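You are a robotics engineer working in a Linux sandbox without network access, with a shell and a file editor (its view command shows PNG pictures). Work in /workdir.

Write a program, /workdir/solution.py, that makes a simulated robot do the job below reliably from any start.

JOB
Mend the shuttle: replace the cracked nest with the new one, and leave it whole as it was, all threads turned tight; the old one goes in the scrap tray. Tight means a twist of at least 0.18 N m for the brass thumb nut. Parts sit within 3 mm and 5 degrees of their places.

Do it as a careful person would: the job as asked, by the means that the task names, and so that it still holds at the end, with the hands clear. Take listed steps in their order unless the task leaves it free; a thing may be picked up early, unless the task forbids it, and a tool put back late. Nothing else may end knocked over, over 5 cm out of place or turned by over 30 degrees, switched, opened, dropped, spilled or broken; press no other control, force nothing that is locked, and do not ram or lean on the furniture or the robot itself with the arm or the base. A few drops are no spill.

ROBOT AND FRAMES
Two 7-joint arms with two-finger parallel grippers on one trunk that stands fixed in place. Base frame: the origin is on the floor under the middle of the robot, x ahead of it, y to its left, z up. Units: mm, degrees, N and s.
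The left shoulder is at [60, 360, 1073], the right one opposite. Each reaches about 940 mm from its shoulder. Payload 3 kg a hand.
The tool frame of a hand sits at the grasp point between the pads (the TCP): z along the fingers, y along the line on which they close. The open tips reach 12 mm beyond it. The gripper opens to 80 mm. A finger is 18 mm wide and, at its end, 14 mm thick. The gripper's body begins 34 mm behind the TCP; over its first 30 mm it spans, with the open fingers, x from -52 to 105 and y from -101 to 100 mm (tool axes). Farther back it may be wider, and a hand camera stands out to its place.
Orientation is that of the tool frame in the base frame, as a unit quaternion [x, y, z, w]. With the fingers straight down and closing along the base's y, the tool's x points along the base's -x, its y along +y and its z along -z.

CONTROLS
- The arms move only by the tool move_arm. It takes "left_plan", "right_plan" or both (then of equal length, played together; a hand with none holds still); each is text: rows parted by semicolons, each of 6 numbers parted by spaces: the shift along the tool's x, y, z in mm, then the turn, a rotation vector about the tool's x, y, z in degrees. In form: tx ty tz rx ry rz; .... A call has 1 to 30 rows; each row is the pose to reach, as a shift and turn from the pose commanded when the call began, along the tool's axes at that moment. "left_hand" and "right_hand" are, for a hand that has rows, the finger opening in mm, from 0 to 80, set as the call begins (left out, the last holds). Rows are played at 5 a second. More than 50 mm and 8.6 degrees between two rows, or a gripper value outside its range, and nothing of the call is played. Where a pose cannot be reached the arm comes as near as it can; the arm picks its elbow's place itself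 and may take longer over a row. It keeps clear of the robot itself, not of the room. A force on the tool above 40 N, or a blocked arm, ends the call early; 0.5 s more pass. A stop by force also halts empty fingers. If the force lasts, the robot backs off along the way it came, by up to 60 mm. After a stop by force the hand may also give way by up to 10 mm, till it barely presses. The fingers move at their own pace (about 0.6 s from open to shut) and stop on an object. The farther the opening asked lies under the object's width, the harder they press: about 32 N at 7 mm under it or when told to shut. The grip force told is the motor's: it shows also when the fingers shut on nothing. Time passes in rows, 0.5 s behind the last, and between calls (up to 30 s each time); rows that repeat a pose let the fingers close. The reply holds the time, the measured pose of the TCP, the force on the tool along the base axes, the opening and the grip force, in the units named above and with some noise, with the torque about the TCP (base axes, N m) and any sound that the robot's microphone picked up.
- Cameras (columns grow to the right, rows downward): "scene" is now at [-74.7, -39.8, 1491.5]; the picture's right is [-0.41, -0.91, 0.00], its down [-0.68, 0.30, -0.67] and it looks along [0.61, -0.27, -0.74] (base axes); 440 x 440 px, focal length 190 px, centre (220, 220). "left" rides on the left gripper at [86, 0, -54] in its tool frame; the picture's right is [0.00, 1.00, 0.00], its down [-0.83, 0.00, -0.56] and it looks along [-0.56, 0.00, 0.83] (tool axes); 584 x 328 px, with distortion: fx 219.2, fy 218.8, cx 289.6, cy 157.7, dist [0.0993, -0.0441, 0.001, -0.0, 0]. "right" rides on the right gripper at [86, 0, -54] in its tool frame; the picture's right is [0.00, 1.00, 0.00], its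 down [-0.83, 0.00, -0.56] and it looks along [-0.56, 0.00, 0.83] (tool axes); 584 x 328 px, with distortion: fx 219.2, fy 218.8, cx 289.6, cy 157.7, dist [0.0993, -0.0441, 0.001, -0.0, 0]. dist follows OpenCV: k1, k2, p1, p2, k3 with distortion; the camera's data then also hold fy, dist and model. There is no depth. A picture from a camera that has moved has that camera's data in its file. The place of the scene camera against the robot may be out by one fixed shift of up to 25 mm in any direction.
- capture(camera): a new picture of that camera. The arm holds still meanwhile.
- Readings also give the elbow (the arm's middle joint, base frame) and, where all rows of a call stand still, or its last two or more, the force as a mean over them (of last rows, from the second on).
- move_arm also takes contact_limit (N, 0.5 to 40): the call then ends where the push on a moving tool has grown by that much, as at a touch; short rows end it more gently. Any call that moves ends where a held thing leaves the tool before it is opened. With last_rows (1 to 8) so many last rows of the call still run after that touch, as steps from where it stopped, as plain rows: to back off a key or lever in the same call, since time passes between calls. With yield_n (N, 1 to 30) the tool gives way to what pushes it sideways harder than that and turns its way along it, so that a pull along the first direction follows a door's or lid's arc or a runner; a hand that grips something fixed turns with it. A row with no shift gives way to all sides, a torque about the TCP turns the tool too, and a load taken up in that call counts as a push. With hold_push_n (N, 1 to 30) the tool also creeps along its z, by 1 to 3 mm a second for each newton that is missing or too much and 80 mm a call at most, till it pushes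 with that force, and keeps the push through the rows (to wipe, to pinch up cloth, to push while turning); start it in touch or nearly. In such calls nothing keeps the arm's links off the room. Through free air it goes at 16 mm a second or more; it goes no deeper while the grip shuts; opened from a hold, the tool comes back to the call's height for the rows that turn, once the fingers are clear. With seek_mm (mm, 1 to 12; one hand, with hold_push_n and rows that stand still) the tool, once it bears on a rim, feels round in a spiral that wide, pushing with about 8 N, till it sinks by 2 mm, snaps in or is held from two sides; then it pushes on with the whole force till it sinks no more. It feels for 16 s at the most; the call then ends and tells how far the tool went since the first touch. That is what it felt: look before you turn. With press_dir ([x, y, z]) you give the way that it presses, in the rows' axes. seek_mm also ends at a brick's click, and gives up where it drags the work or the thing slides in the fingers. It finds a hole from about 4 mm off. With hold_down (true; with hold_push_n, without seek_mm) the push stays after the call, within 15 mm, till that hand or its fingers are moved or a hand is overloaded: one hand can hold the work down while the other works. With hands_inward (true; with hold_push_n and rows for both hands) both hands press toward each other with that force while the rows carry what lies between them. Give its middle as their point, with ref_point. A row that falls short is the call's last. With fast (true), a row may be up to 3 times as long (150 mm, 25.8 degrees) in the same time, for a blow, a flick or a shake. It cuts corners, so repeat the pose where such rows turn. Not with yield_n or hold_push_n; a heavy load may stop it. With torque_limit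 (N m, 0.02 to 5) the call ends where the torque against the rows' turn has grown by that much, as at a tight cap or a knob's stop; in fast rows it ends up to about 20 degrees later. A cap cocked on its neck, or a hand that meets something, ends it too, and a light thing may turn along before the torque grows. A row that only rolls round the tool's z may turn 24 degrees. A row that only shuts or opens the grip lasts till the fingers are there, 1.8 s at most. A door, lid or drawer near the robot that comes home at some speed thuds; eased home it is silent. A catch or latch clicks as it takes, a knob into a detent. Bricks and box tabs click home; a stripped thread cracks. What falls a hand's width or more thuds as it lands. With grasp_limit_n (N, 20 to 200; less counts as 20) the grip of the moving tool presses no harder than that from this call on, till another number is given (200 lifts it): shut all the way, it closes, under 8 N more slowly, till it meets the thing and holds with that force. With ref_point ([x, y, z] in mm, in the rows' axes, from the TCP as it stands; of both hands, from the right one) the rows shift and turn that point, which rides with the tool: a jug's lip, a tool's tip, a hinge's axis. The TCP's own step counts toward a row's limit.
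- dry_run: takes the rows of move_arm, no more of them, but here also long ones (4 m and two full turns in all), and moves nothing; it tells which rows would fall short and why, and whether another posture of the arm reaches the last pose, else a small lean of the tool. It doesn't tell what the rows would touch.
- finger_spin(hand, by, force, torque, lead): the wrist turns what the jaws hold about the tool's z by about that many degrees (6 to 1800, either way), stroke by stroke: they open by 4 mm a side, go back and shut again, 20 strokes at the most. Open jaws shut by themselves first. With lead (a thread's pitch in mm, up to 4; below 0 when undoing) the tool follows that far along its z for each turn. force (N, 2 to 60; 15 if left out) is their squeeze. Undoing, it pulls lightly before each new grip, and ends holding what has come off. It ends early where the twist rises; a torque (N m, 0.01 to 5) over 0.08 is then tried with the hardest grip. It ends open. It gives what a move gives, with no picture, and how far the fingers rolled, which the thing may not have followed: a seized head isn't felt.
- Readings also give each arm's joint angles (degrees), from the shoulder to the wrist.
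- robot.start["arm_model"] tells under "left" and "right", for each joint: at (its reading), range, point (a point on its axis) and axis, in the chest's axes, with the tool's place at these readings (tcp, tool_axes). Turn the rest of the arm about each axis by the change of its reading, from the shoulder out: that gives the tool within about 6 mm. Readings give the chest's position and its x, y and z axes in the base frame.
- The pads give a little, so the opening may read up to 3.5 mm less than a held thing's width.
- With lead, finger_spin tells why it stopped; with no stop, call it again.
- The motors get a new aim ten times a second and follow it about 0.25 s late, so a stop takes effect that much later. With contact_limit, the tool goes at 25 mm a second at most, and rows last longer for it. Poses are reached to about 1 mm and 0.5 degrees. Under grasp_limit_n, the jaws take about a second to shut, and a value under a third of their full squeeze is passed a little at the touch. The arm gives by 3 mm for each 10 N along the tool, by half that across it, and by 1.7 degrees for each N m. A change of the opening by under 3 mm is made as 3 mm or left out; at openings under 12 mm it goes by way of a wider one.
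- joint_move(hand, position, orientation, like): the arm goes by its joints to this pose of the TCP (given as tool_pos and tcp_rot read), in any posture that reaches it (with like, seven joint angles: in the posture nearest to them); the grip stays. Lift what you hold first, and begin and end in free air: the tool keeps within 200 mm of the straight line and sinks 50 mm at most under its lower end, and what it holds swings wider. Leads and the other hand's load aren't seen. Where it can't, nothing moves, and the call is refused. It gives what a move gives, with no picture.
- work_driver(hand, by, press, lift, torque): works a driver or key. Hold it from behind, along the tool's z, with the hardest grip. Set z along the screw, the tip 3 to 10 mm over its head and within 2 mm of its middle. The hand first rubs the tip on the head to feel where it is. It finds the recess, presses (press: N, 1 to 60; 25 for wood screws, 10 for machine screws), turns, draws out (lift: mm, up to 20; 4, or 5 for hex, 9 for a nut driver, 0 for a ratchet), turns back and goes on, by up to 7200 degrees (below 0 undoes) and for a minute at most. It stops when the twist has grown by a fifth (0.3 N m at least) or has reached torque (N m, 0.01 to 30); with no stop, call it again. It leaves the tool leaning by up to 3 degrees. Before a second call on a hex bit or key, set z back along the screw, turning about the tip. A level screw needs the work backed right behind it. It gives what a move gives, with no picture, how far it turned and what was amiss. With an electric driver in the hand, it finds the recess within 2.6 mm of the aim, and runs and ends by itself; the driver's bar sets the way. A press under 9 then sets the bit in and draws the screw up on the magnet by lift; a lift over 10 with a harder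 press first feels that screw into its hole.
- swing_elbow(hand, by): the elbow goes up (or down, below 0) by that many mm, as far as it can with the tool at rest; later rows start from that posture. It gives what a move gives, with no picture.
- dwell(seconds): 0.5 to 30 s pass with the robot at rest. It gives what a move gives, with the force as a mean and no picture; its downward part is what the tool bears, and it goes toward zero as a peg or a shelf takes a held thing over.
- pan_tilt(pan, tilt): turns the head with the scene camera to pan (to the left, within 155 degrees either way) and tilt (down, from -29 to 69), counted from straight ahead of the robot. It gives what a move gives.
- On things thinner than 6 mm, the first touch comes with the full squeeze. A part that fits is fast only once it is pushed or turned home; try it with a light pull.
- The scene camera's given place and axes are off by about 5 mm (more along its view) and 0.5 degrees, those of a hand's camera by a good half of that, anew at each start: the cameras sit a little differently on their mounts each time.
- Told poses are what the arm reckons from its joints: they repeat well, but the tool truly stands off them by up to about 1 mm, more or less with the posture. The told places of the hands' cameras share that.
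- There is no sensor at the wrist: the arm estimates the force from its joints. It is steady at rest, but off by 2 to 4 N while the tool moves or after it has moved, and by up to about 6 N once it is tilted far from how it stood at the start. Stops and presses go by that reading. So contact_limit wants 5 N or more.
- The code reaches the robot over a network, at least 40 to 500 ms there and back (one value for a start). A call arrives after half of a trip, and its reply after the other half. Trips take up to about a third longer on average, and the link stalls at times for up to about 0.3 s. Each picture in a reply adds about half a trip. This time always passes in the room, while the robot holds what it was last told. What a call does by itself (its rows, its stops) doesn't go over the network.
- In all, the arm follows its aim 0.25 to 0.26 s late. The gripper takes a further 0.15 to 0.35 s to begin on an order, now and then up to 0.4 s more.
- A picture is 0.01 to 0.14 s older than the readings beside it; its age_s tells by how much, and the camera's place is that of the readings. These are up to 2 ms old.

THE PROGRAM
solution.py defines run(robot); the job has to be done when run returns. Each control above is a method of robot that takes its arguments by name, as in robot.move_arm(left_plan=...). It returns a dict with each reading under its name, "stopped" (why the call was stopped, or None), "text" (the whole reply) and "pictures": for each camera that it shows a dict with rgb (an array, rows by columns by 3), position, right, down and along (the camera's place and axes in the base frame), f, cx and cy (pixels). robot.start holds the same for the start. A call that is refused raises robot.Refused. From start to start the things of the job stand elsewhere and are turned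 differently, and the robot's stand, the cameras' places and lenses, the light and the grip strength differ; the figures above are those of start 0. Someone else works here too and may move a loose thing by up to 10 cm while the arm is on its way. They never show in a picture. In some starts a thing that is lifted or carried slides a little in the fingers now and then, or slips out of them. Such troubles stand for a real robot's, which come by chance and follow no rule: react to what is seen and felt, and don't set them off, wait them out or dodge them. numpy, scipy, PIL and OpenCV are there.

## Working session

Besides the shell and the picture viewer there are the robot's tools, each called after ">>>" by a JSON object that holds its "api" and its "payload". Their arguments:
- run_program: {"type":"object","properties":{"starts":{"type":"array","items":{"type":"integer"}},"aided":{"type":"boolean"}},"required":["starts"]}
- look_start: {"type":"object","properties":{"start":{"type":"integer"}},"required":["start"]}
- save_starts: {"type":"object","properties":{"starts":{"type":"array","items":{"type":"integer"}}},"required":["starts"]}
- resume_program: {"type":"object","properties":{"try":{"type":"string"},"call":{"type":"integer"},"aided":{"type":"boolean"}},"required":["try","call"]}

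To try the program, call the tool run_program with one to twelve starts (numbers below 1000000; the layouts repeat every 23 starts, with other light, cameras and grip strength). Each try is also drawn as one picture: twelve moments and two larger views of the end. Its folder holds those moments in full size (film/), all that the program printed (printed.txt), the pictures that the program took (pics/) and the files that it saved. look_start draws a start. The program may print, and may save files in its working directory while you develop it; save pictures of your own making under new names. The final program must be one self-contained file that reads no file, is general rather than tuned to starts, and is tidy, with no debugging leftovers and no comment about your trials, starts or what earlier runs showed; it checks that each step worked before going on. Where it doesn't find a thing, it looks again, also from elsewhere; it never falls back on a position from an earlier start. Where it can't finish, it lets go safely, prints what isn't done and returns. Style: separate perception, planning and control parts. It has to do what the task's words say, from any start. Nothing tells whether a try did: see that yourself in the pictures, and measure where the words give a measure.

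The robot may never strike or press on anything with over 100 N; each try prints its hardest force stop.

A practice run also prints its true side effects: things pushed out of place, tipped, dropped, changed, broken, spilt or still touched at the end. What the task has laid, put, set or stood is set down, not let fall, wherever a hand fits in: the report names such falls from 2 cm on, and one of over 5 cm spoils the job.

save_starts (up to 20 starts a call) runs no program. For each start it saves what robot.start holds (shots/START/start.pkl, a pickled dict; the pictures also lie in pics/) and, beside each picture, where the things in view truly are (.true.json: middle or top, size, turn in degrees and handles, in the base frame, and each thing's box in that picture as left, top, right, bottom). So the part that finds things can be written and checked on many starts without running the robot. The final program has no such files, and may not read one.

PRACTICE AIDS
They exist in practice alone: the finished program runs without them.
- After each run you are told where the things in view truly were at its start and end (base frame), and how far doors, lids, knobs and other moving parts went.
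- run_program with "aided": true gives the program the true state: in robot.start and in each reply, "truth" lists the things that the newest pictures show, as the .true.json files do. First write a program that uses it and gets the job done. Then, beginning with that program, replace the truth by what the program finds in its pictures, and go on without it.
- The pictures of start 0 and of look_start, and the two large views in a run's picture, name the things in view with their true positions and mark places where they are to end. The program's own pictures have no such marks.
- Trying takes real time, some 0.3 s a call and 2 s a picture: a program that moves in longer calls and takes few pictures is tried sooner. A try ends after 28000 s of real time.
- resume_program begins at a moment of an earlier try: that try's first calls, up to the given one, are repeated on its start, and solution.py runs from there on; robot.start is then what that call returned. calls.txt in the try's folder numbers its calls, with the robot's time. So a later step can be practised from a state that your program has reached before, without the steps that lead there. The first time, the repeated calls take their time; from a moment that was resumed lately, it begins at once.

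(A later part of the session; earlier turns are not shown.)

```bash
cd /workdir && wc -l dev/src/* && cat dev/src/00_head* dev/src/10_geometry* dev/src/20_shapes* dev/src/30_view*
```

```text
    7 dev/src/00_head.py
  220 dev/src/10_geometry.py
   91 dev/src/20_shapes.py
  177 dev/src/30_view.py
  196 dev/src/40_find.py
   86 dev/src/45_room.py
  143 dev/src/50_scene.py
  316 dev/src/60_plan.py
   91 dev/src/70_arm.py
  499 dev/src/80_job.py
 1826 total
"""Mends the shuttle: takes off the thumb nuts, scraps the cracked nest, fits the new one and tightens the nuts.

The right arm does the work and sees with its hand camera. Perception fits known
shapes to edges and colours and keeps a map of the scene; planning chooses grasps,
places and routes that are clear; control takes the steps and checks each of them.
"""

import collections
import contextlib
import functools
import itertools

import cv2
import numpy as np
from scipy import ndimage
from scipy.spatial import ConvexHull
from scipy.spatial.transform import Rotation


# =============================================================================
# Geometry (mm and degrees; poses of things are 4 x 4 matrices)
# =============================================================================

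LOWEST_YAW = -135.0


def turn(axis, degrees):
    """The pose that turns about the x, y or z axis."""
    i, j = {'x': (1, 2), 'y': (2, 0), 'z': (0, 1)}[axis]
    c, s = np.cos(np.radians(degrees)), np.sin(np.radians(degrees))
    pose = np.eye(4)
    pose[[i, i, j, j], [i, j, i, j]] = c, -s, s, c
    return pose


def shift(x=0.0, y=0.0, z=0.0):
    pose = np.eye(4)
    pose[:3, 3] = x, y, z
    return pose


def nudge(change):
    """The pose of a shift (first three numbers) and a rotation vector (last three)."""
    pose = shift(*change[:3])
    pose[:3, :3] = cv2.Rodrigues(np.radians(np.asarray(change[3:6], float)))[0]
    return pose


def inverse(pose):
    back = np.eye(4)
    back[:3, :3] = pose[:3, :3].T
    back[:3, 3] = -pose[:3, :3].T @ pose[:3, 3]
    return back


def carry(pose, points):
    return np.asarray(points, float) @ pose[:3, :3].T + pose[:3, 3]


def heading(vector):
    return np.degrees(np.arctan2(vector[1], vector[0]))


def tilt_of(pose):
    """The angle between a thing's own z axis and the vertical."""
    return np.degrees(np.arccos(np.clip(pose[2, 2], -1, 1)))


def ring(radius, z, x=0.0, y=0.0, count=24):
    a = np.linspace(0, 2 * np.pi, count + 1)
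    return np.c_[x + radius * np.cos(a), y + radius * np.sin(a), np.full(count + 1, float(z))]


def oblong(xs, ys, z):
    return np.array([(xs[i], ys[j], z) for i, j in ((0, 0), (1, 0), (1, 1), (0, 1), (0, 0))], float)


def tool_pose(at, yaw=0.0, lean=0.0, roll=0.0):
    """The tool pointing down, turned about the vertical, then about its own y and x."""
    return shift(*at) @ turn('z', yaw) @ turn('y', 180 + lean) @ turn('x', roll)


def tool_angles(pose):
    """Yaw, lean and roll of a tool pose; the yaw counts through the range of the wrist without a jump."""
    yaw = (heading(-pose[:, 0]) - LOWEST_YAW) % 360 + LOWEST_YAW
    return np.array([yaw, np.degrees(np.arcsin(pose[2, 0].clip(-1, 1))), heading(-pose[2, 2:0:-1])])


def angle_between(a, b):
    return np.degrees(np.arccos(np.clip((np.trace(a[:3, :3].T @ b[:3, :3]) - 1) / 2, -1, 1)))


def distance(a, b):
    return np.linalg.norm(a[:3, 3] - b[:3, 3])


def above(pose, height):
    return shift(z=height) @ pose


def spun(pose, degrees, axis):
    """The pose turned about the vertical through a point."""
    return shift(*axis) @ turn('z', degrees) @ shift(*-axis) @ pose


def squared(pose, direction):
    """The pose turned in place so that the nearest of its axes lies along a direction."""
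    along = direction @ pose[:3, :3]
    nearest = np.abs(along).argmax()
    tip = Rotation.align_vectors([direction], [pose[:3, nearest] * np.sign(along[nearest])])[0]
    return frame(pose[:3, 3], tip.apply(pose[:3, :3].T))


def frame(at, axes):
    """The pose with its origin and its x, y and z axes as given."""
    pose = shift(*at)
    pose[:3, :3] = Rotation.from_matrix(np.transpose(axes)).as_matrix()
    return pose


def glide(start, end, step=45.0, swing=8.0):
    """Evenly spaced tool poses from the start (left out) to the end."""
    a, b = (np.r_[pose[:3, 3], tool_angles(pose)] for pose in (start, end))
    count = int(np.ceil(max(np.linalg.norm(b[:3] - a[:3]) / step, np.abs(b - a)[3:].sum() / swing, 1)))
    return [tool_pose(c[:3], *c[3:]) for c in np.linspace(a, b, count + 1)[1:]]


class Solid:
    """A convex body, given by its corners."""

    def __init__(self, corners):
        self.corners = np.asarray(corners, float)
        self.planes = np.unique(ConvexHull(self.corners).equations.round(5), axis=0)

    @classmethod
    def box(cls, xs, ys, zs):
        return cls(list(itertools.product(xs, ys, zs)))

    @classmethod
    def drum(cls, radius, zs, x=0.0, y=0.0):
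        return cls(np.vstack([ring(radius, z, x, y, 16)[:-1] for z in zs]))

    def surface(self, spacing):
        """Points all over the body's faces."""
        points = [self.corners]
        for a, b, c in self.corners[ConvexHull(self.corners).simplices]:
            count = int(np.linalg.norm([a - b, b - c, c - a], axis=1).max() / spacing) + 1
            points.append([a + ((b - a) * i + (c - a) * j) / count
                           for i in range(count + 1) for j in range(count + 1 - i)])
        points = np.vstack(points)
        kept = np.unique(np.round(points / spacing), axis=0, return_index=True)[1]
        return np.vstack([self.corners, points[kept]])

    def gap(self, points):
        """Distance of the points from the body (a lower bound; below zero inside)."""
        return (points @ self.planes[:, :3].T + self.planes[:, 3]).max(-1)

    def hides(self, eye, points, skin=0.5):
        """Whether the body, less a thin skin, lies between the eye and each point."""
        near = self.planes[:, :3] @ eye + self.planes[:, 3] + skin
        slope = (points - eye) @ self.planes[:, :3].T
        cross = -near / np.where(np.abs(slope) < 1e-9, 1e-9, slope)
        enter = np.where(slope < -1e-9, cross, 0.0).max(1)
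        leave = np.where(slope > -1e-9, cross, 1.0).min(1)
        return enter < np.minimum(leave, 1.0)


class Shape:
    """Convex bodies, and the lines on them that show as edges in a picture."""

    def __init__(self, solids, lines=(), spacing=4.0):
        self.solids = list(solids)
        self.corners = np.vstack([solid.corners for solid in self.solids])
        points, tangents = [np.zeros((0, 3))], [np.zeros((0, 3))]
        for line in lines:
            for a, b in zip(line[:-1], line[1:]):
                a, b = np.asarray(a, float), np.asarray(b, float)
                length = np.linalg.norm(b - a)
                count = max(1, int(length / spacing))
                points.append(a + np.outer((np.arange(count) + 0.5) / count, b - a))
                tangents.append(np.tile((b - a) / length, (count, 1)))
        self.points, self.tangents = np.vstack(points), np.vstack(tangents)

    def surface(self):
        return np.vstack([solid.surface(np.clip(np.ptp(solid.corners, axis=0).min() / 4, 6, 18))
                          for solid in self.solids])

    def core(self):
        """Points that lie well inside the shape's outline from any side."""
        return np.vstack([0.75 * solid.surface(np.ptp(solid.corners, axis=0).max() / 12) + 0.25 * solid.corners.mean(0)
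                          for solid in self.solids])


class Thing:
    """A shape at a pose."""

    def __init__(self, shape, pose):
        self.shape, self.pose = shape, pose

    @property
    def at(self):
        return self.pose[:3, 3]

    def moved(self, pose):
        return Thing(self.shape, pose @ self.pose)

    def gap(self, points):
        local = carry(inverse(self.pose), points)
        return np.min([solid.gap(local) for solid in self.shape.solids], axis=0)

    def hides(self, eye, points):
        back = inverse(self.pose)
        eye, points = carry(back, eye), carry(back, points)
        return np.any([solid.hides(eye, points) for solid in self.shape.solids], axis=0)

    def lowest(self):
        return carry(self.pose, self.shape.corners)[:, 2].min()

    def highest(self):
        return carry(self.pose, self.shape.corners)[:, 2].max()

    def settled(self):
        """The thing as it comes to rest, when let go, on the nearest of its sides."""
        level = Thing(self.shape, squared(self.pose, np.array([0.0, 0.0, 1.0])))
        return level.moved(shift(z=self.lowest() - level.lowest()))


# =============================================================================
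# What is known beforehand: the shapes of the hand and of the parts
# =============================================================================

# The hand, in the tool's frame. A finger's own y starts at its pad.
CAMERA_SEAT = shift(86.4, 0, -54.2) @ turn('y', -34.2) @ turn('z', 90)
FINGER = Shape([Solid.box((-9, 9), (-1, 14), (-6, 12)),
                Solid([(x, y, z) for x in (-10, 10) for y, z in ((6, -6), (15, -6), (14, -24), (25, -24))]),
                Solid.box((-11, 11), (8, 26), (-36, -22))])
FINGER_MARKS = Shape([Solid.box((-1, 1), (15, 17), (-36, -34))],
                     [[(8.9, 1.5, 9.5), (8.9, 12.5, 9.5)], [(8.9, 9.3, -5), (8.9, 9.3, 9)],
                      [(8.9, 14.2, -5), (8.9, 14.2, 9)], [(7.5, 7.9, -5.9), (-7.5, 7.9, -5.9)],
                      [(-8.9, 1, -5.3), (-8.9, 6.5, -5.3)]], spacing=1.6)
PALM = Shape([Solid([(side * x, y, z) for side in (-1, 1) for y in (-101, 101)
                     for x, z in ((19, -34), (27, -55), (32, -125))]),
              Solid.box((-53, -25), (-18, 18), (-85, -44)),
              Solid([(x, y, z) for y in (-17, 17) for x, z in ((97, -46), (115, -70), (92, -87), (30, -97), (74, -60))]),
              Solid.drum(47, (-290, -105)),
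              Solid.drum(24, (-160, -110), -50, -50)])
OPEN = 80.0

# Colours as ranges of hue and a least strength, with the blue mat as the reference.
MAT_CHROMA = np.array([-0.48, -0.30])
HUES = {'blue': (190, 235, 0.27), 'green': (130, 185, 0.22), 'olive': (80, 130, 0.12),
        'brass': (62, 115, 0.45), 'orange': (5, 75, 0.25)}
MAT_RIM = 14.0

# The thumb nut, from the middle of its head; the collar is below.
NUT = Shape([Solid.drum(13.5, (-5.6, 5.8)), Solid.drum(9.1, (-11.7, -5))],
            [ring(13.2, 6.1), ring(4.0, 5.7), ring(13.1, -5.7), ring(9.1, -11.7), ring(3.9, -11.7)])
NUT_DROP, NUT_WIDTH = 12.0, 27.0
PITCH, THREAD = 1.25, 6.5    # how far it travels on its stud in one turn, and in all

# The nest, from its middle: two stud holes, and a pocket on top.
STUDS = (-38.0, 38.0)
NEST = Shape([Solid.box((-52, 52), (-20, 20), (-11.8, 11.8))],
             [oblong((-51.7, 51.7), (-19.9, 19.9), z) for z in (-11.8, 11.7)]
             + [[(x, y, -11), (x, y, 11)] for x in (-51.7, 51.7) for y in (-19.9, 19.9)]
             + [oblong((-12.9, 12.9), (-7.9, 7.9), 11.7)]
             + [ring(4.6, z, x, count=10) for x in STUDS for z in (-11.8, 11.7)])
NEST_DROP, NEST_WIDTH = 12.0, 40.0

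# The tray, from the middle of its underside.
TRAY_FLOOR, TRAY_INSIDE = 4.0, np.array([77.0, 52.0])
TRAY = Shape([Solid.box((-75, 75), (-50, 50), (0, TRAY_FLOOR))]
             + [Solid([(x, side * y, z) for x in (-73, 73) for y, z in ((49, 1), (52, 1), (52, 40), (54.5, 40))])
                for side in (-1, 1)]
             + [Solid([(side * x, y, z) for y in (-48, 48) for x, z in ((74, 1), (77, 1), (77, 40), (79.5, 40))])
                for side in (-1, 1)],
             [[(-68, side * 54.3, 39.6), (68, side * 54.3, 39.6)] for side in (-1, 1)]
             + [[(side * 79.3, -43, 39.6), (side * 79.3, 43, 39.6)] for side in (-1, 1)])

# The shuttle, from the bench under the middle of its nest; x points to its end wall and handle.
PLATE_TOP, STUD_TOP = 12.0, 45.0
SHUTTLE = Shape([Solid.box((-79, 100), (-51, 51), (0, PLATE_TOP - 0.2)),
                 Solid.box((100, 105), (-63, 63), (0, 58)),
                 Solid.box((104, 146), (-48, 48), (22, 36))]
                + [Solid.drum(4, (PLATE_TOP - 1, STUD_TOP), x) for x in STUDS],
                [[(100, 51.3, 12), (-79.3, 51.3, 12), (-79.3, -51.3, 12), (100, -51.3, 12)],
                 [(100, -62.9, 58), (100, 62.9, 58)]]
                + [ring(4.6, 13.6, x, y, 10) for x in (-68, 84) for y in (-40, 40)])
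NEST_SEAT = shift(z=PLATE_TOP + NEST_DROP)
NUT_SEATS = [shift(x, 0, PLATE_TOP + 2 * NEST_DROP + NUT_DROP) for x in STUDS]

FLOORS = np.array([0, TRAY_FLOOR, PLATE_TOP, 2 * NEST_DROP, PLATE_TOP + 2 * NEST_DROP, STUD_TOP])


class Kind:
    """A kind of loose part: its shape and colour, the ways it can lie on a level top, and the yaws to try."""

    def __init__(self, shape, colour, rests, yaws, guesses=2):
        self.shape, self.colour, self.yaws, self.guesses = shape, colour, yaws, guesses
        self.rests = [shift(z=-Thing(shape, rest).lowest()) @ rest for rest in rests]


NEST_RESTS = [turn('x', tilt) for tilt in (0, 180, 90, -90)] + [turn('y', 90), turn('y', 90) @ turn('x', 180)]
NUT_KIND = Kind(NUT, 'brass', [turn('x', tilt) for tilt in (0, 180, 90, 54)], range(0, 360, 30), 3)
NEW_KIND = Kind(NEST, 'green', NEST_RESTS, range(0, 180, 15))
OLD_KIND = Kind(NEST, 'olive', NEST_RESTS, range(0, 180, 15))
TRAY_KIND = Kind(TRAY, 'orange', [np.eye(4)], range(0, 180, 15), 6)
NUTS = ('first nut', 'second nut')
KINDS = {'tray': TRAY_KIND, 'old nest': OLD_KIND, 'new nest': NEW_KIND, **dict.fromkeys(NUTS, NUT_KIND)}
SEATS = {'old nest': NEST_SEAT, 'new nest': NEST_SEAT, **dict(zip(NUTS, NUT_SEATS))}
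AS_FOUND = {name: Thing(KINDS[name].shape, SEATS[name]) for name in ('old nest', *NUTS)}


def fingers_at(opening, shape=FINGER):
    """Both fingers in the tool's frame."""
    return [Thing(shape, np.diag([1.0, side, 1.0, 1.0]) @ shift(y=opening / 2)) for side in (1, -1)]


# =============================================================================
# Perception: pictures and model fitting
# =============================================================================

class Camera:
    """What is learnt about the hand camera: its true seat on the hand, and its colour cast."""

    def __init__(self):
        self.error = np.zeros(6)
        self.cast = None

    def seat(self, error=None):
        return CAMERA_SEAT @ nudge(self.error if error is None else error)


class View:
    """One picture of the hand camera, straightened; `cover` is what the hand itself puts in front of it."""

    def __init__(self, picture, tool, opening, camera):
        self.tool, self.opening, self.camera = tool, opening, camera
        self.focal = np.array([picture['f'], picture.get('fy', picture['f'])], float)
        self.centre = np.array([picture['cx'], picture['cy']], float)
        lens = np.array([[self.focal[0], 0, self.centre[0]], [0, self.focal[1], self.centre[1]], [0, 0, 1]])
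        rgb = np.asarray(picture['rgb'], np.float32)
        self.height, self.width = rgb.shape[:2]
        u, v = cv2.initUndistortRectifyMap(lens, np.asarray(picture.get('dist', np.zeros(5)), float),
                                           None, lens, (self.width, self.height), cv2.CV_32FC1)
        self.rgb = cv2.remap(rgb, u, v, cv2.INTER_CUBIC, borderMode=cv2.BORDER_REPLICATE).clip(0, 255)
        self.framed = (u > 1) & (u < self.width - 2) & (v > 1) & (v < self.height - 2)
        self.smooth = cv2.GaussianBlur(self.rgb, (0, 0), 0.6)
        self.colours = self._sort_colours()
        self.cover = [finger.moved(tool) for finger in fingers_at(opening)]

    def _sort_colours(self):
        """Masks of the colours that matter, by hue, with the blue mat as the reference for white."""
        level = np.log(self.smooth + 4)
        chroma = np.dstack([level[..., 0] - level[..., 1], level[..., 1] - level[..., 2]])
        if self.camera.cast is None:
            blue = (chroma[..., 0] < -0.12) & (chroma.sum(2) < -0.25) & (chroma[..., 1] < 0.05)
            blue &= self.smooth[..., 1] > 40
            if blue.mean() > 0.04:
                self.camera.cast = np.median(chroma[blue], axis=0) - MAT_CHROMA
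        if self.camera.cast is not None:
            chroma = chroma - self.camera.cast
        hue = np.degrees(np.arctan2(chroma[..., 1], chroma[..., 0])) % 360
        strength = np.hypot(chroma[..., 0], chroma[..., 1])
        masks = {name: (hue > low) & (hue < high) & (strength > least) & self.framed
                 for name, (low, high, least) in HUES.items()}
        blues = self.smooth[..., 2]
        masks['mat'] = masks['blue'] & (blues > 0.62 * np.median(blues[masks['blue']] if masks['blue'].any() else 0))
        return masks

    def eye(self, error=None):
        """The camera's pose in the base frame."""
        return self.tool @ self.camera.seat(error)

    def project(self, points, eye=None):
        local = carry(inverse(self.eye() if eye is None else eye), points)
        return local[..., :2] / np.maximum(local[..., 2:], 1.0) * self.focal + self.centre

    def rays(self, pixels):
        """The directions, in the base frame, in which pixels look."""
        local = np.c_[(np.reshape(pixels, (-1, 2)) - self.centre) / self.focal, np.ones(np.size(pixels) // 2)]
        return local @ self.eye()[:3, :3].T

    def onto_level(self, pixels, z):
        """Where the rays through pixels meet a level plane; those that do not are left out."""
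        origin, rays = self.eye()[:3, 3], self.rays(pixels)
        rays = rays[rays[:, 2] < -0.1]
        return origin + rays * (z - origin[2]) / rays[:, 2:]

    def look_up(self, mask, pixels):
        """A mask's values at the pixels; False outside the picture."""
        u, v = np.round(pixels.clip(-1, 9999)).astype(int).T
        inside = (u >= 0) & (u < self.width) & (v >= 0) & (v < self.height)
        return inside & mask[v.clip(0, self.height - 1), u.clip(0, self.width - 1)]

    def patch(self, things):
        """The window of the picture in which the things lie, and the mask of them in it."""
        eye, hulls = self.eye(), []
        for thing in things:
            for solid in thing.shape.solids:
                corners = carry(thing.pose, solid.corners)
                if ((corners - eye[:3, 3]) @ eye[:3, 2]).min() > 5:
                    pixels = np.round(self.project(corners, eye).clip(-4000, 4000) * 8).astype(np.int32)
                    hulls.append(cv2.convexHull(pixels)[:, 0])
        every = np.vstack(hulls or [np.zeros((1, 2), np.int32)]) // 8
        size = np.array([self.width, self.height], np.int32)
        low = every.min(0).clip(0, size - 1)
        high = (every.max(0) + 2).clip(low + 1, size)
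        mask = np.zeros((high - low)[::-1], np.uint8)
        for hull in hulls:
            cv2.fillConvexPoly(mask, (hull - 8 * low).astype(np.int32), 1, cv2.LINE_8, 3)
        return np.s_[low[1]:high[1], low[0]:high[0]], mask

    def outline(self, things, grow=0):
        """The mask of the pixels that the things cover."""
        whole = np.zeros((self.height, self.width), np.uint8)
        window, mask = self.patch(things)
        whole[window] = mask
        return cv2.dilate(whole, np.ones((2 * grow + 1,) * 2, np.uint8)) > 0

    def trace(self, thing, eye, hiders, reach):
        """Search across the thing's visible lines for edges in the picture.

        Gives the numbers of the model points, the normals of their lines (shorter where
        they are very near), the pixels of the edges and how clear each edge is (0 to 1).
        """
        points = carry(thing.pose, thing.shape.points)
        pixels = self.project(points, eye)
        along = self.project(points + thing.shape.tangents @ thing.pose[:3, :3].T * 0.1, eye) - pixels
        seen = self.look_up(self.framed, pixels)
        for hider in [thing, *hiders]:
            seen &= ~hider.hides(eye[:3, 3], points)
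        index = np.flatnonzero(seen)
        if not len(index):
            return index, np.zeros((0, 2)), np.zeros((0, 2)), np.zeros(0)
        pixels, along = pixels[index], along[index]
        along /= np.linalg.norm(along, axis=1, keepdims=True) + 1e-9
        normals = along[:, ::-1] * [-1, 1]

        steps = np.arange(-np.ceil(2 * reach) - 2, np.ceil(2 * reach) + 3) / 2
        profile = 0
        for side in (-1, 0, 1):
            grid = (pixels + side * along)[:, None] + steps[:, None] * normals[:, None]
            profile = profile + cv2.remap(self.smooth, grid.astype(np.float32), None, cv2.INTER_LINEAR) / 3
        rise = np.linalg.norm(profile[:, 2:] - profile[:, :-2], axis=2)
        middle, steps = rise[:, 1:-1], steps[2:-2]
        peaks = (middle >= rise[:, :-2]) & (middle > rise[:, 2:])
        best = (np.sqrt(middle) * peaks * np.exp(-(steps / reach) ** 2)).argmax(1)
        rows = np.arange(len(index))
        before, peak, after = (rise[rows, best + k] for k in range(3))
        offset = steps[best] + 0.25 * (after - before) / np.maximum(2 * peak - before - after, 1e-6)
        contrast = peak / (np.linalg.norm(profile[rows, best + 2], axis=1) + 40)
        clear = np.clip((contrast - 0.015) / 0.05, 0, 1) * peaks[rows, best]
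        edges = pixels + np.clip(offset, -reach - 1, reach + 1)[:, None] * normals
        return index, normals * np.minimum(carry(inverse(eye), points[index])[:, 2:] / 80, 1), edges, clear


def fit_edges(model, start, spread, reaches=(4.0, 3.0, 2.0, 1.5)):
    """Adjust parameters till the model's lines lie on edges in the pictures.

    model(parameters) lists (view, camera pose, thing, things that may hide it);
    spread tells how far each parameter may be from its start. Gives the
    parameters and the share of the visible model points that found their edge.
    """
    start, spread = np.asarray(start, float), np.asarray(spread, float)
    now, share = start.copy(), 0.0
    for reach in reaches:
        traces = [view.trace(thing, eye, hiders, reach) for view, eye, thing, hiders in model(now)]
        clear = np.concatenate([trace[3] for trace in traces])
        if len(clear) < 8:
            return start, 0.0

        def misses(parameters):
            return np.concatenate([
                ((view.project(carry(thing.pose, thing.shape.points[index]), eye) - edges) * normals).sum(1)
                for (view, eye, thing, _), (index, normals, edges, _) in zip(model(parameters), traces)])

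        miss = misses(now)
        slopes = np.array([(misses(now + 0.01 * step) - miss) / 0.01 for step in np.diag(spread)]).T
        for scale in (0.6 * reach, 0.4 * reach, 0.3 * reach):
            weighted = slopes.T * clear / (1 + (miss / scale) ** 2)
            step = -np.linalg.solve(weighted @ slopes + np.eye(len(now)), weighted @ miss + (now - start) / spread)
            now, miss = now + step * spread, miss + slopes @ step
        share = float(np.mean(np.sqrt(clear) * np.exp(-(miss / 1.0) ** 2)))
    return now, share


def blobs(mask, least, most=8):
    """The middles of the largest patches of a mask."""
    closed = cv2.morphologyEx(mask.astype(np.uint8), cv2.MORPH_CLOSE, np.ones((3, 3), np.uint8))
    _, _, stats, middles = cv2.connectedComponentsWithStats(closed)
    areas = stats[1:, cv2.CC_STAT_AREA]
    return [middles[1 + i] for i in np.argsort(-areas)[:most] if areas[i] >= least]
```

```bash
cd /workdir && cat dev/src/40_find* dev/src/45_room*
```

```text
# =============================================================================
# Perception: finding the shuttle and the loose parts
# =============================================================================

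def finger_model(views, error):
    return [(view, view.eye(error), finger.moved(view.tool), [])
            for view in views for finger in fingers_at(view.opening, FINGER_MARKS)]


def seat_camera(views, camera):
    """Find where the camera truly sits on the hand, from the open fingers in its pictures."""
    def error(p):
        return np.r_[p[:3], 0, 0, p[3]]

    fits = [fit_edges(lambda p: finger_model(views, error(p)), [x, y, z, 0], [3, 3, 4, 0.3], (5, 3, 2))
            for x in (-2.5, 0, 2.5) for y in (-2.5, 0, 2.5) for z in (-5, -1, 3)]
    camera.error = error(max(fits, key=lambda fit: fit[1])[0])


def shuttle_model(views, pose, seated, error=None, hiders=()):
    """The shuttle and the parts seated on it (things in its frame), for fit_edges."""
    parts = [Thing(SHUTTLE, pose)] + [part.moved(pose) for part in seated]
    return [(view, view.eye(error), part, [*view.cover, *hiders, *(other for other in parts if other is not part)])
            for view in views for part in parts]


def slid(pose, change):
    """A pose shifted along the base's axes and turned about its own vertical."""
    return shift(*change[:3]) @ pose @ turn('z', change[3])


def fit_shuttle(views, pose, seated, hiders=(), spread=(1.0, 1.0, 0.7, 0.3), reaches=(3.0, 2.0, 1.5)):
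    change, share = fit_edges(lambda p: shuttle_model(views, slid(pose, p), seated, None, hiders),
                              np.zeros(4), spread, reaches)
    return slid(pose, change), share


def fit_shuttle_and_camera(views, pose, seated, camera):
    """Refine the shuttle's pose and the camera's seat together."""
    fit, share = fit_edges(
        lambda p: shuttle_model(views, slid(pose, p[6:]), seated, p[:6]) + finger_model(views, p[:6]),
        np.r_[camera.error, np.zeros(4)], [2, 2, 2, 0.3, 0.3, 0.3, 4, 4, 4, 2], (4.0, 3.0, 2.0, 1.5, 1.5))
    camera.error = fit[:6]
    return slid(pose, fit[6:]), share


def brass_points(views):
    """Places where brass-coloured patches of two views meet."""
    points = []
    for one, other in itertools.combinations(views, 2):
        a, b = one.eye()[:3, 3], other.eye()[:3, 3]
        for u, v in itertools.product(*(view.rays(blobs(view.colours['brass'], 25, 14)) for view in (one, other))):
            s, t = np.linalg.lstsq(np.c_[u, -v], b - a, rcond=None)[0]
            if 80 < min(s, t) and max(s, t) < 900 and np.linalg.norm(a + s * u - b - t * v) < 7:
                points.append((a + s * u + b + t * v) / 2)
    return points


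def find_shuttle(views, seated):
    """The shuttle's pose, from two level brass nuts on an olive nest; None if the views do not show it."""
    def olive(pose):
        top = carry(pose @ NEST_SEAT, list(itertools.product((-20, -8, 8, 20), (-14, 14), [NEST_DROP])))
        return sum(view.look_up(view.colours['olive'], view.project(top)).sum() for view in views)

    guesses = [shift(*(a + b) / 2) @ turn('z', heading(b - a)) @ shift(z=-NUT_SEATS[0][2, 3] - 2)
               for a, b in itertools.combinations(brass_points(views), 2)
               if abs(np.linalg.norm(b - a) - np.ptp(STUDS)) < 8 and abs(a[2] - b[2]) < 10]
    fits = [fit_shuttle(views, guess @ turn('z', end), seated, (), (5, 5, 8, 4), (5.0, 4.0, 3.0, 2.0, 1.5))
            for guess in sorted(guesses, key=olive, reverse=True)[:3] for end in (0, 180)]
    pose, share = max(fits, key=lambda fit: fit[1], default=(None, 0))
    return pose if share > 0.45 else None


Sighting = collections.namedtuple('Sighting', 'thing grade')
SURE, LIKELY, POSSIBLE = 0.8, 0.66, 0.45


def best_of(sightings):
    return max(sightings, key=lambda sighting: sighting.grade, default=Sighting(None, 0.0))


class Search:
    """Looks for a part in some views, by its colour and its edges, among other things that are known."""

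    def __init__(self, kind, views, others, room):
        self.kind, self.views, self.others, self.room = kind, views, others, room
        alike = [other for other in others if kind.shape is NUT and other.shape is NUT]
        self.votes = []
        for view in views:
            blind = ~view.framed | view.outline(view.cover + alike, 1)
            known, mat = view.outline(others, 1), view.colours['mat']
            self.votes.append(np.select([blind, view.colours[kind.colour], known, mat],
                                        [0.0, 1.0, -0.1, -1.0], -0.3).astype(np.float32))

    def tally(self, pose):
        """How well the part's colour fills its outline at this pose."""
        patches = [view.patch([Thing(self.kind.shape, pose)]) for view in self.views]
        return sum((votes[window] * mask).sum() for votes, (window, mask) in zip(self.votes, patches))

    def visible(self, thing, view):
        """Pixels in which the view should show the part, and how much of it is in sight."""
        points, eye = carry(thing.pose, thing.shape.core), view.eye()[:3, 3]
        pixels = view.project(points)
        seen = view.look_up(view.framed, pixels)
        for hider in view.cover + self.others:
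            seen &= ~hider.hides(eye, points)
        return pixels[seen], seen.mean()

    def climb(self, pose, axes, steps=(8.0, 4.0, 2.0, 1.0)):
        """Shift and turn the part till its colour fills it best; axes are rows of a shift and a turn."""
        best = self.tally(pose)
        for step in steps:
            for _ in range(8):
                poses = [self.changed(pose, sign * step * axis) for axis in axes for sign in (-1, 1)]
                tallies = [self.tally(other) for other in poses]
                if max(tallies) <= best + 1:
                    break
                pose, best = poses[int(np.argmax(tallies))], max(tallies)
        return pose

    @staticmethod
    def changed(pose, change):
        return shift(*pose[:3, 3]) @ nudge(change) @ shift(*-pose[:3, 3]) @ pose

    def settle(self, pose, axes, spread):
        """Fit the part's edges from this pose, and grade the result from 0 to 1."""
        def placed(p):
            return Thing(self.kind.shape, self.changed(pose, p @ axes))

        fit, share = fit_edges(lambda p: [(view, view.eye(), placed(p), view.cover + self.others)
                                          for view in self.views], np.zeros(len(axes)), spread)
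        thing = placed(fit)
        return Sighting(thing, np.sqrt(share * self.colour_grade(thing)))

    def colour_grade(self, thing):
        """High where the views show the part's colour at its place."""
        own = np.concatenate([view.look_up(votes > 0, self.visible(thing, view)[0])
                              for view, votes in zip(self.views, self.votes)])
        return min(own.mean() / 0.7, 1.0) if len(own) > 0.2 * len(thing.shape.core) else 0.0

    def in_sight(self, thing):
        return max(self.visible(thing, view)[1] for view in self.views)

    def refine(self, pose, free=False):
        """The best sighting near a pose: with the part lying as it does, or free to tilt and rise."""
        axes = np.diag([1.0, 1, 1, 2, 2, 2])
        fitted, spread = (axes, [3, 3, 3, 4, 4, 4]) if free else (axes[[0, 1, 2, 5]], [3, 3, 0.7, 2])
        starts = [pose]
        climbed = self.climb(pose, axes if free else axes[[0, 1, 5]])
        if distance(climbed, pose) < 6 or self.in_sight(Thing(self.kind.shape, climbed)) > 0.6:
            starts.append(climbed)
        thing, grade = best_of(self.settle(start, fitted, spread) for start in starts)
        return Sighting(thing.moved(shift(z=0 if free else pose[2, 3] - thing.at[2])), grade)

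    def footings(self, pixel, height, free):
        """Where a part may stand whose middle, so high above its foot, shows at the pixel."""
        for level in self.room.bench + FLOORS:
            for x, y, _ in self.views[-1].onto_level(pixel, level + height):
                below, above = np.min([other.gap([[x, y, level - 2], [x, y, level + 2]]) for other in self.others], 0)
                if free or (level == self.room.bench or below < 0) and above > 0:
                    yield shift(x, y, level)

    def anywhere(self, free=False, near=None):
        """The best sighting, standing on something level or (free) on or against anything, maybe near a place."""
        shape, found = self.kind.shape, []
        for rest, pixel in itertools.product(self.kind.rests, blobs(self.votes[-1] > 0, 40)):
            places = [place for place in self.footings(pixel, 0.6 * Thing(shape, rest).highest(), free)
                      if self.room.bears(Thing(shape, place @ rest))
                      and (near is None or np.linalg.norm(place[:2, 3] - near[:2]) < 70)]
            poses = [place @ turn('z', yaw) @ rest for place in places for yaw in self.kind.yaws]
            for pose in sorted(poses, key=self.tally)[-self.kind.guesses:]:
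                if self.colour_grade(Thing(shape, pose)) > 0.45:
                    thing, grade = self.refine(pose, free)
                    if self.in_sight(thing) > 0.6:
                        found.append(Sighting(thing, grade * (1 if tilt_of(thing.pose) < 20 else 0.96)))
        return best_of(found)

    def in_hand(self, pose):
        """The sighting of a held part, which may have slid and turned between the pads."""
        tool = self.views[-1].tool
        x, y, z = tool[:3, :3].T
        axes = np.array([np.r_[x, 0, 0, 0], np.r_[z, 0, 0, 0], np.r_[0, 0, 0, 2 * y],
                         np.r_[y, 0, 0, 0], np.r_[0, 0, 0, 2 * x], np.r_[0, 0, 0, 2 * z]])
        square = shift(*y * ((tool[:3, 3] - pose[:3, 3]) @ y)) @ squared(pose, y)
        slid = [self.changed(square, np.array(change) @ axes[:3])
                for change in itertools.product(range(-9, 10, 3), range(-3, 13, 3), range(-15, 16, 3))]
        starts = [pose, square, self.climb(square, axes[:3], (4.0, 2.0, 1.0)), *sorted(slid, key=self.tally)[-16:]]
        fits = [self.settle(start, axes, [3, 3, 3, 0.3, 0.3, 0.3]) for start in starts]
        return max(fits, key=lambda fit: self.evidence(fit) * (1.1 if fit is fits[0] else 1))

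    def evidence(self, sighting):
        """A good fit of many edges counts for more than a better one of a few."""
        edges = sum(len(view.trace(sighting.thing, view.eye(), view.cover, 1)[0]) for view in self.views)
        return (sighting.grade - POSSIBLE) * edges


# =============================================================================
# Perception: the free room over the bench
# =============================================================================

def mat_mask(view, things):
    """The large patches of bare mat in a view."""
    mat = view.colours['mat'] & ~view.outline(things + view.cover, 1)
    mat = cv2.morphologyEx(mat.astype(np.uint8), cv2.MORPH_OPEN, np.ones((3, 3), np.uint8))
    _, labels, stats, _ = cv2.connectedComponentsWithStats(mat)
    areas = np.r_[0, stats[1:, cv2.CC_STAT_AREA]]
    return (areas > max(0.03 * areas.max(), 300))[labels]


class Room:
    """A map of what stands on the bench besides the known things.

    Wherever a view shows the mat, nothing is in the way of that ray. What stands
    behind the mat is taken to lean back no less than the instruction card, a wall
    rises at the mat's right edge, and all else that was not seen counts as taken.
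    """

    CELL, CARD_SLOPE = 6.0, 2.75

    def __init__(self, views, things, centre):
        self.bench = centre[2]
        self.origin = centre - [330, 480, 0]
        self.grid = self.origin + self.CELL * np.moveaxis(np.indices((115, 160, 56)), 0, -1)
        self.wall = self._find_wall(views, things, centre)
        heights = self._carve(views, things)
        bare = ndimage.binary_closing(heights == 0, iterations=2)
        self.to_bare = ndimage.distance_transform_edt(~bare, self.CELL)
        self.to_bare[[0, -1], :] = self.to_bare[:, [0, -1]] = np.inf
        self.to_clutter = ndimage.distance_transform_edt(bare, self.CELL)

        x = self.grid[:, :, 0, 0]
        first, last = np.where(bare, x, np.inf).min(0), np.where(bare, x, -np.inf).max(0)
        heights = np.where(x > last, np.minimum(heights, self.CARD_SLOPE * (x - last)), heights)
        front = np.percentile(first[np.isfinite(first)], 50)
        heights[bare | (x < front + self.CELL) | (self.wall_gap(self.grid[:, :, 0]) < MAT_RIM + 2 * self.CELL)] = 0
        self.heights = heights
        taken = self.grid[..., 2] - self.bench + self.CELL <= heights[..., None]
        self.gaps = (ndimage.distance_transform_edt(~taken, self.CELL) - self.CELL).astype(np.float32)

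    def _find_wall(self, views, things, centre):
        """The wall's plane, from the longest edge of the mat's outline that faces right."""
        rim = np.vstack([view.onto_level(np.argwhere(mat_mask(view, things))[:, ::-1], self.bench) for view in views])
        rim = rim[np.abs(rim - centre).max(1) < 480, :2]
        hull = ConvexHull(rim)
        lengths = np.linalg.norm(np.diff(rim[hull.simplices], axis=1)[:, 0], axis=1)
        edge = hull.equations[np.argmax(lengths * (hull.equations[:, 1] < -0.8))]
        return np.r_[-edge[:2], 0, MAT_RIM - edge[2]]

    def _carve(self, views, things):
        """For each cell, the height from which the views show it to be free."""
        points = self.grid.reshape(-1, 3)
        free, hidden, foreign = np.zeros((3, len(points)), bool)
        for view in views:
            pixels = view.project(points)
            mat = mat_mask(view, things)
            known = view.outline(things, 3) | view.outline(things, 14) & view.colours['blue']
            free |= view.look_up(mat, pixels)
            hidden |= view.look_up(known, pixels)
            foreign |= view.look_up(view.framed & ~mat & ~known & ~view.outline(view.cover, 4), pixels)
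        free = (free | hidden & ~foreign).reshape(self.grid.shape[:3])
        return np.where(free.any(2), self.CELL * free.argmax(2), np.inf)

    def _read(self, table, points):
        cells = np.round((points - self.origin)[..., :table.ndim] / self.CELL).astype(int)
        return table[tuple(np.moveaxis(cells.clip(0, np.array(table.shape) - 1), -1, 0))]

    def wall_gap(self, points):
        return points @ self.wall[:3] + self.wall[3]

    def gap(self, points):
        """Distance of the points from the wall and from what stands on the bench."""
        return np.minimum(self._read(self.gaps, points), self.wall_gap(points))

    def bears(self, thing):
        """Whether a thing is over the mat, unlike a print on the card or the floor beyond the bench."""
        return np.median(self._read(self.to_bare, carry(thing.pose, thing.shape.corners))) < 20

    def bare_radius(self, points):
        """How far the mat is bare round the points, known things aside."""
        return self._read(self.to_clutter, points)
```

```bash
cd /workdir && cat dev/src/50_scene*
```

```text
# =============================================================================
# Perception: keeping track of the parts
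# =============================================================================

class Scene:
    """Where the shuttle and the parts are, kept up to date from the pictures."""

    def __init__(self):
        self.camera = Camera()
        self.shuttle = self.room = None
        self.parts = {}                 # the parts whose places are known
        self.missing = {}               # the others, each with the place at which to begin looking
        self.mounted = set()            # the parts that sit on the studs
        self.held = self.hold = None    # the part in the hand, and its pose in the tool's frame

    def things(self, *without):
        return [self.shuttle] + [thing for name, thing in self.parts.items() if name not in without]

    def seat(self, name):
        return self.shuttle.pose @ SEATS[name]

    def search(self, name, views):
        return Search(KINDS[name], views, self.things(name), self.room)

    def set_up(self, views, shuttle):
        """Make a first map from some views and the shuttle's rough pose."""
        pose, _ = fit_shuttle_and_camera(views, shuttle, AS_FOUND.values(), self.camera)
        self.shuttle = Thing(SHUTTLE, pose)
        self.parts = {name: thing.moved(pose) for name, thing in AS_FOUND.items()}
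        self.mounted = set(self.parts)
        self.missing = {name: self.shuttle.at for name in KINDS if name not in self.parts}
        self.map_room(views)
        for view in views:
            self.follow_loose(view)

    def map_room(self, views):
        self.room = Room(views, self.things(), self.shuttle.at)

    def observe(self, view):
        """Take in a new picture."""
        if self.held:
            thing, grade = self.search(self.held, [view]).in_hand(view.tool @ self.hold)
            if grade > LIKELY:
                self.hold = inverse(view.tool) @ thing.pose
            view.cover.append(Thing(thing.shape, view.tool @ self.hold))
        self.follow_shuttle(view)
        self.follow_loose(view)

    def follow_shuttle(self, view):
        """From close by, fit the shuttle anew; this also takes out the arm's own error there."""
        if np.linalg.norm(view.tool[:2, 3] - self.shuttle.at[:2]) > 60 or distance(view.tool, self.shuttle.pose) > 140:
            return
        back = inverse(self.shuttle.pose)
        pose, share = fit_shuttle([view], self.shuttle.pose, [self.parts[name].moved(back) for name in self.mounted],
                                  [thing for name, thing in self.parts.items() if name not in self.mounted])
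        if share > POSSIBLE:
            self.shuttle = Thing(SHUTTLE, pose)
            self.parts.update({name: self.parts[name].moved(pose @ back) for name in self.mounted})

    def follow_loose(self, view):
        """Check each loose part where it is thought to be, and look for the missing ones."""
        for name in KINDS:
            if name in self.mounted or name == self.held:
                continue
            search, known = self.search(name, [view]), self.parts.get(name)
            in_sight = search.visible(known, view)[1] if known else 0.0
            if known and (in_sight < 0.35 or distance(known.pose, view.eye()) > 450):
                continue
            sighting = search.refine(known.pose) if known else best_of([])
            if sighting.grade < SURE:
                other = search.anywhere()
                if other.grade >= SURE and tilt_of(other.thing.pose) < 5:
                    sighting = other
            if sighting.grade > LIKELY:
                self.found(name, sighting.thing)
            elif in_sight > 0.6 and sighting.grade < POSSIBLE:
                self.lose(name, known.at)

    def gauge(self, name, view):
        """How far a mounted part is above its seat; None if the view does not show it on the studs."""
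        search, seat = self.search(name, [view]), self.seat(name)
        thing, grade = best_of(search.settle(above(seat, z), np.eye(6)[:3], [0.3, 0.3, 3]) for z in (0, 3, 6))
        if grade < POSSIBLE:
            return None
        height = thing.at[2] - seat[2, 3]
        self.parts[name] = Thing(thing.shape, above(seat, height if height > 1.5 else 0))
        return height

    def screw(self, name, degrees):
        """A nut on its stud was turned clockwise; gives the height at which that leaves it."""
        seat = self.seat(name)
        height = np.clip(self.parts[name].at[2] - seat[2, 3] - PITCH * degrees / 360, 0, THREAD + 1)
        self.parts[name] = Thing(NUT, above(seat, height))
        return self.parts[name].at[2]

    def identify(self, name, views, place):
        """Find out from views of several sides how a part lies near a place; False if it is not there."""
        search = self.search(name, views)
        lying = search.anywhere(near=place)
        if lying.grade < SURE:
            leaning = search.anywhere(free=True, near=place)
            lying = leaning if leaning.grade > lying.grade + 0.03 else lying
        if lying.grade > LIKELY:
            self.found(name, lying.thing)
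        return lying.grade > LIKELY

    def found(self, name, thing):
        self.parts[name] = thing
        self.missing.pop(name, None)

    def lose(self, name, place):
        self.parts.pop(name, None)
        self.mounted.discard(name)
        self.missing[name] = np.r_[place[:2], self.room.bench]
        if name == self.held:
            self.held = None

    def take(self, name, hold):
        del self.parts[name]
        self.mounted.discard(name)
        self.held, self.hold = name, hold

    def put(self, pose, mounted=False):
        """The held part is let go at this pose."""
        name, self.held = self.held, None
        self.parts[name] = Thing(KINDS[name].shape, pose).settled()
        if mounted:
            self.mounted.add(name)

    def in_tray(self, name):
        if name not in self.parts or 'tray' not in self.parts:
            return False
        part = self.parts[name].moved(inverse(self.parts['tray'].pose))
        corners = carry(part.pose, part.shape.corners)
        return bool((np.abs(corners[:, :2]) < TRAY_INSIDE + 4).all()) and part.highest() < TRAY_FLOOR + NEST_WIDTH + 3

    def in_the_way(self, nut):
        """Whether a loose nut lies on something else or close to a nest."""
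        part = self.parts[nut]
        nests = [thing for thing in self.parts.values() if thing.shape is NEST]
        return part.lowest() > self.room.bench + 3 or any(nest.gap(part.at) < 30 for nest in nests)
```

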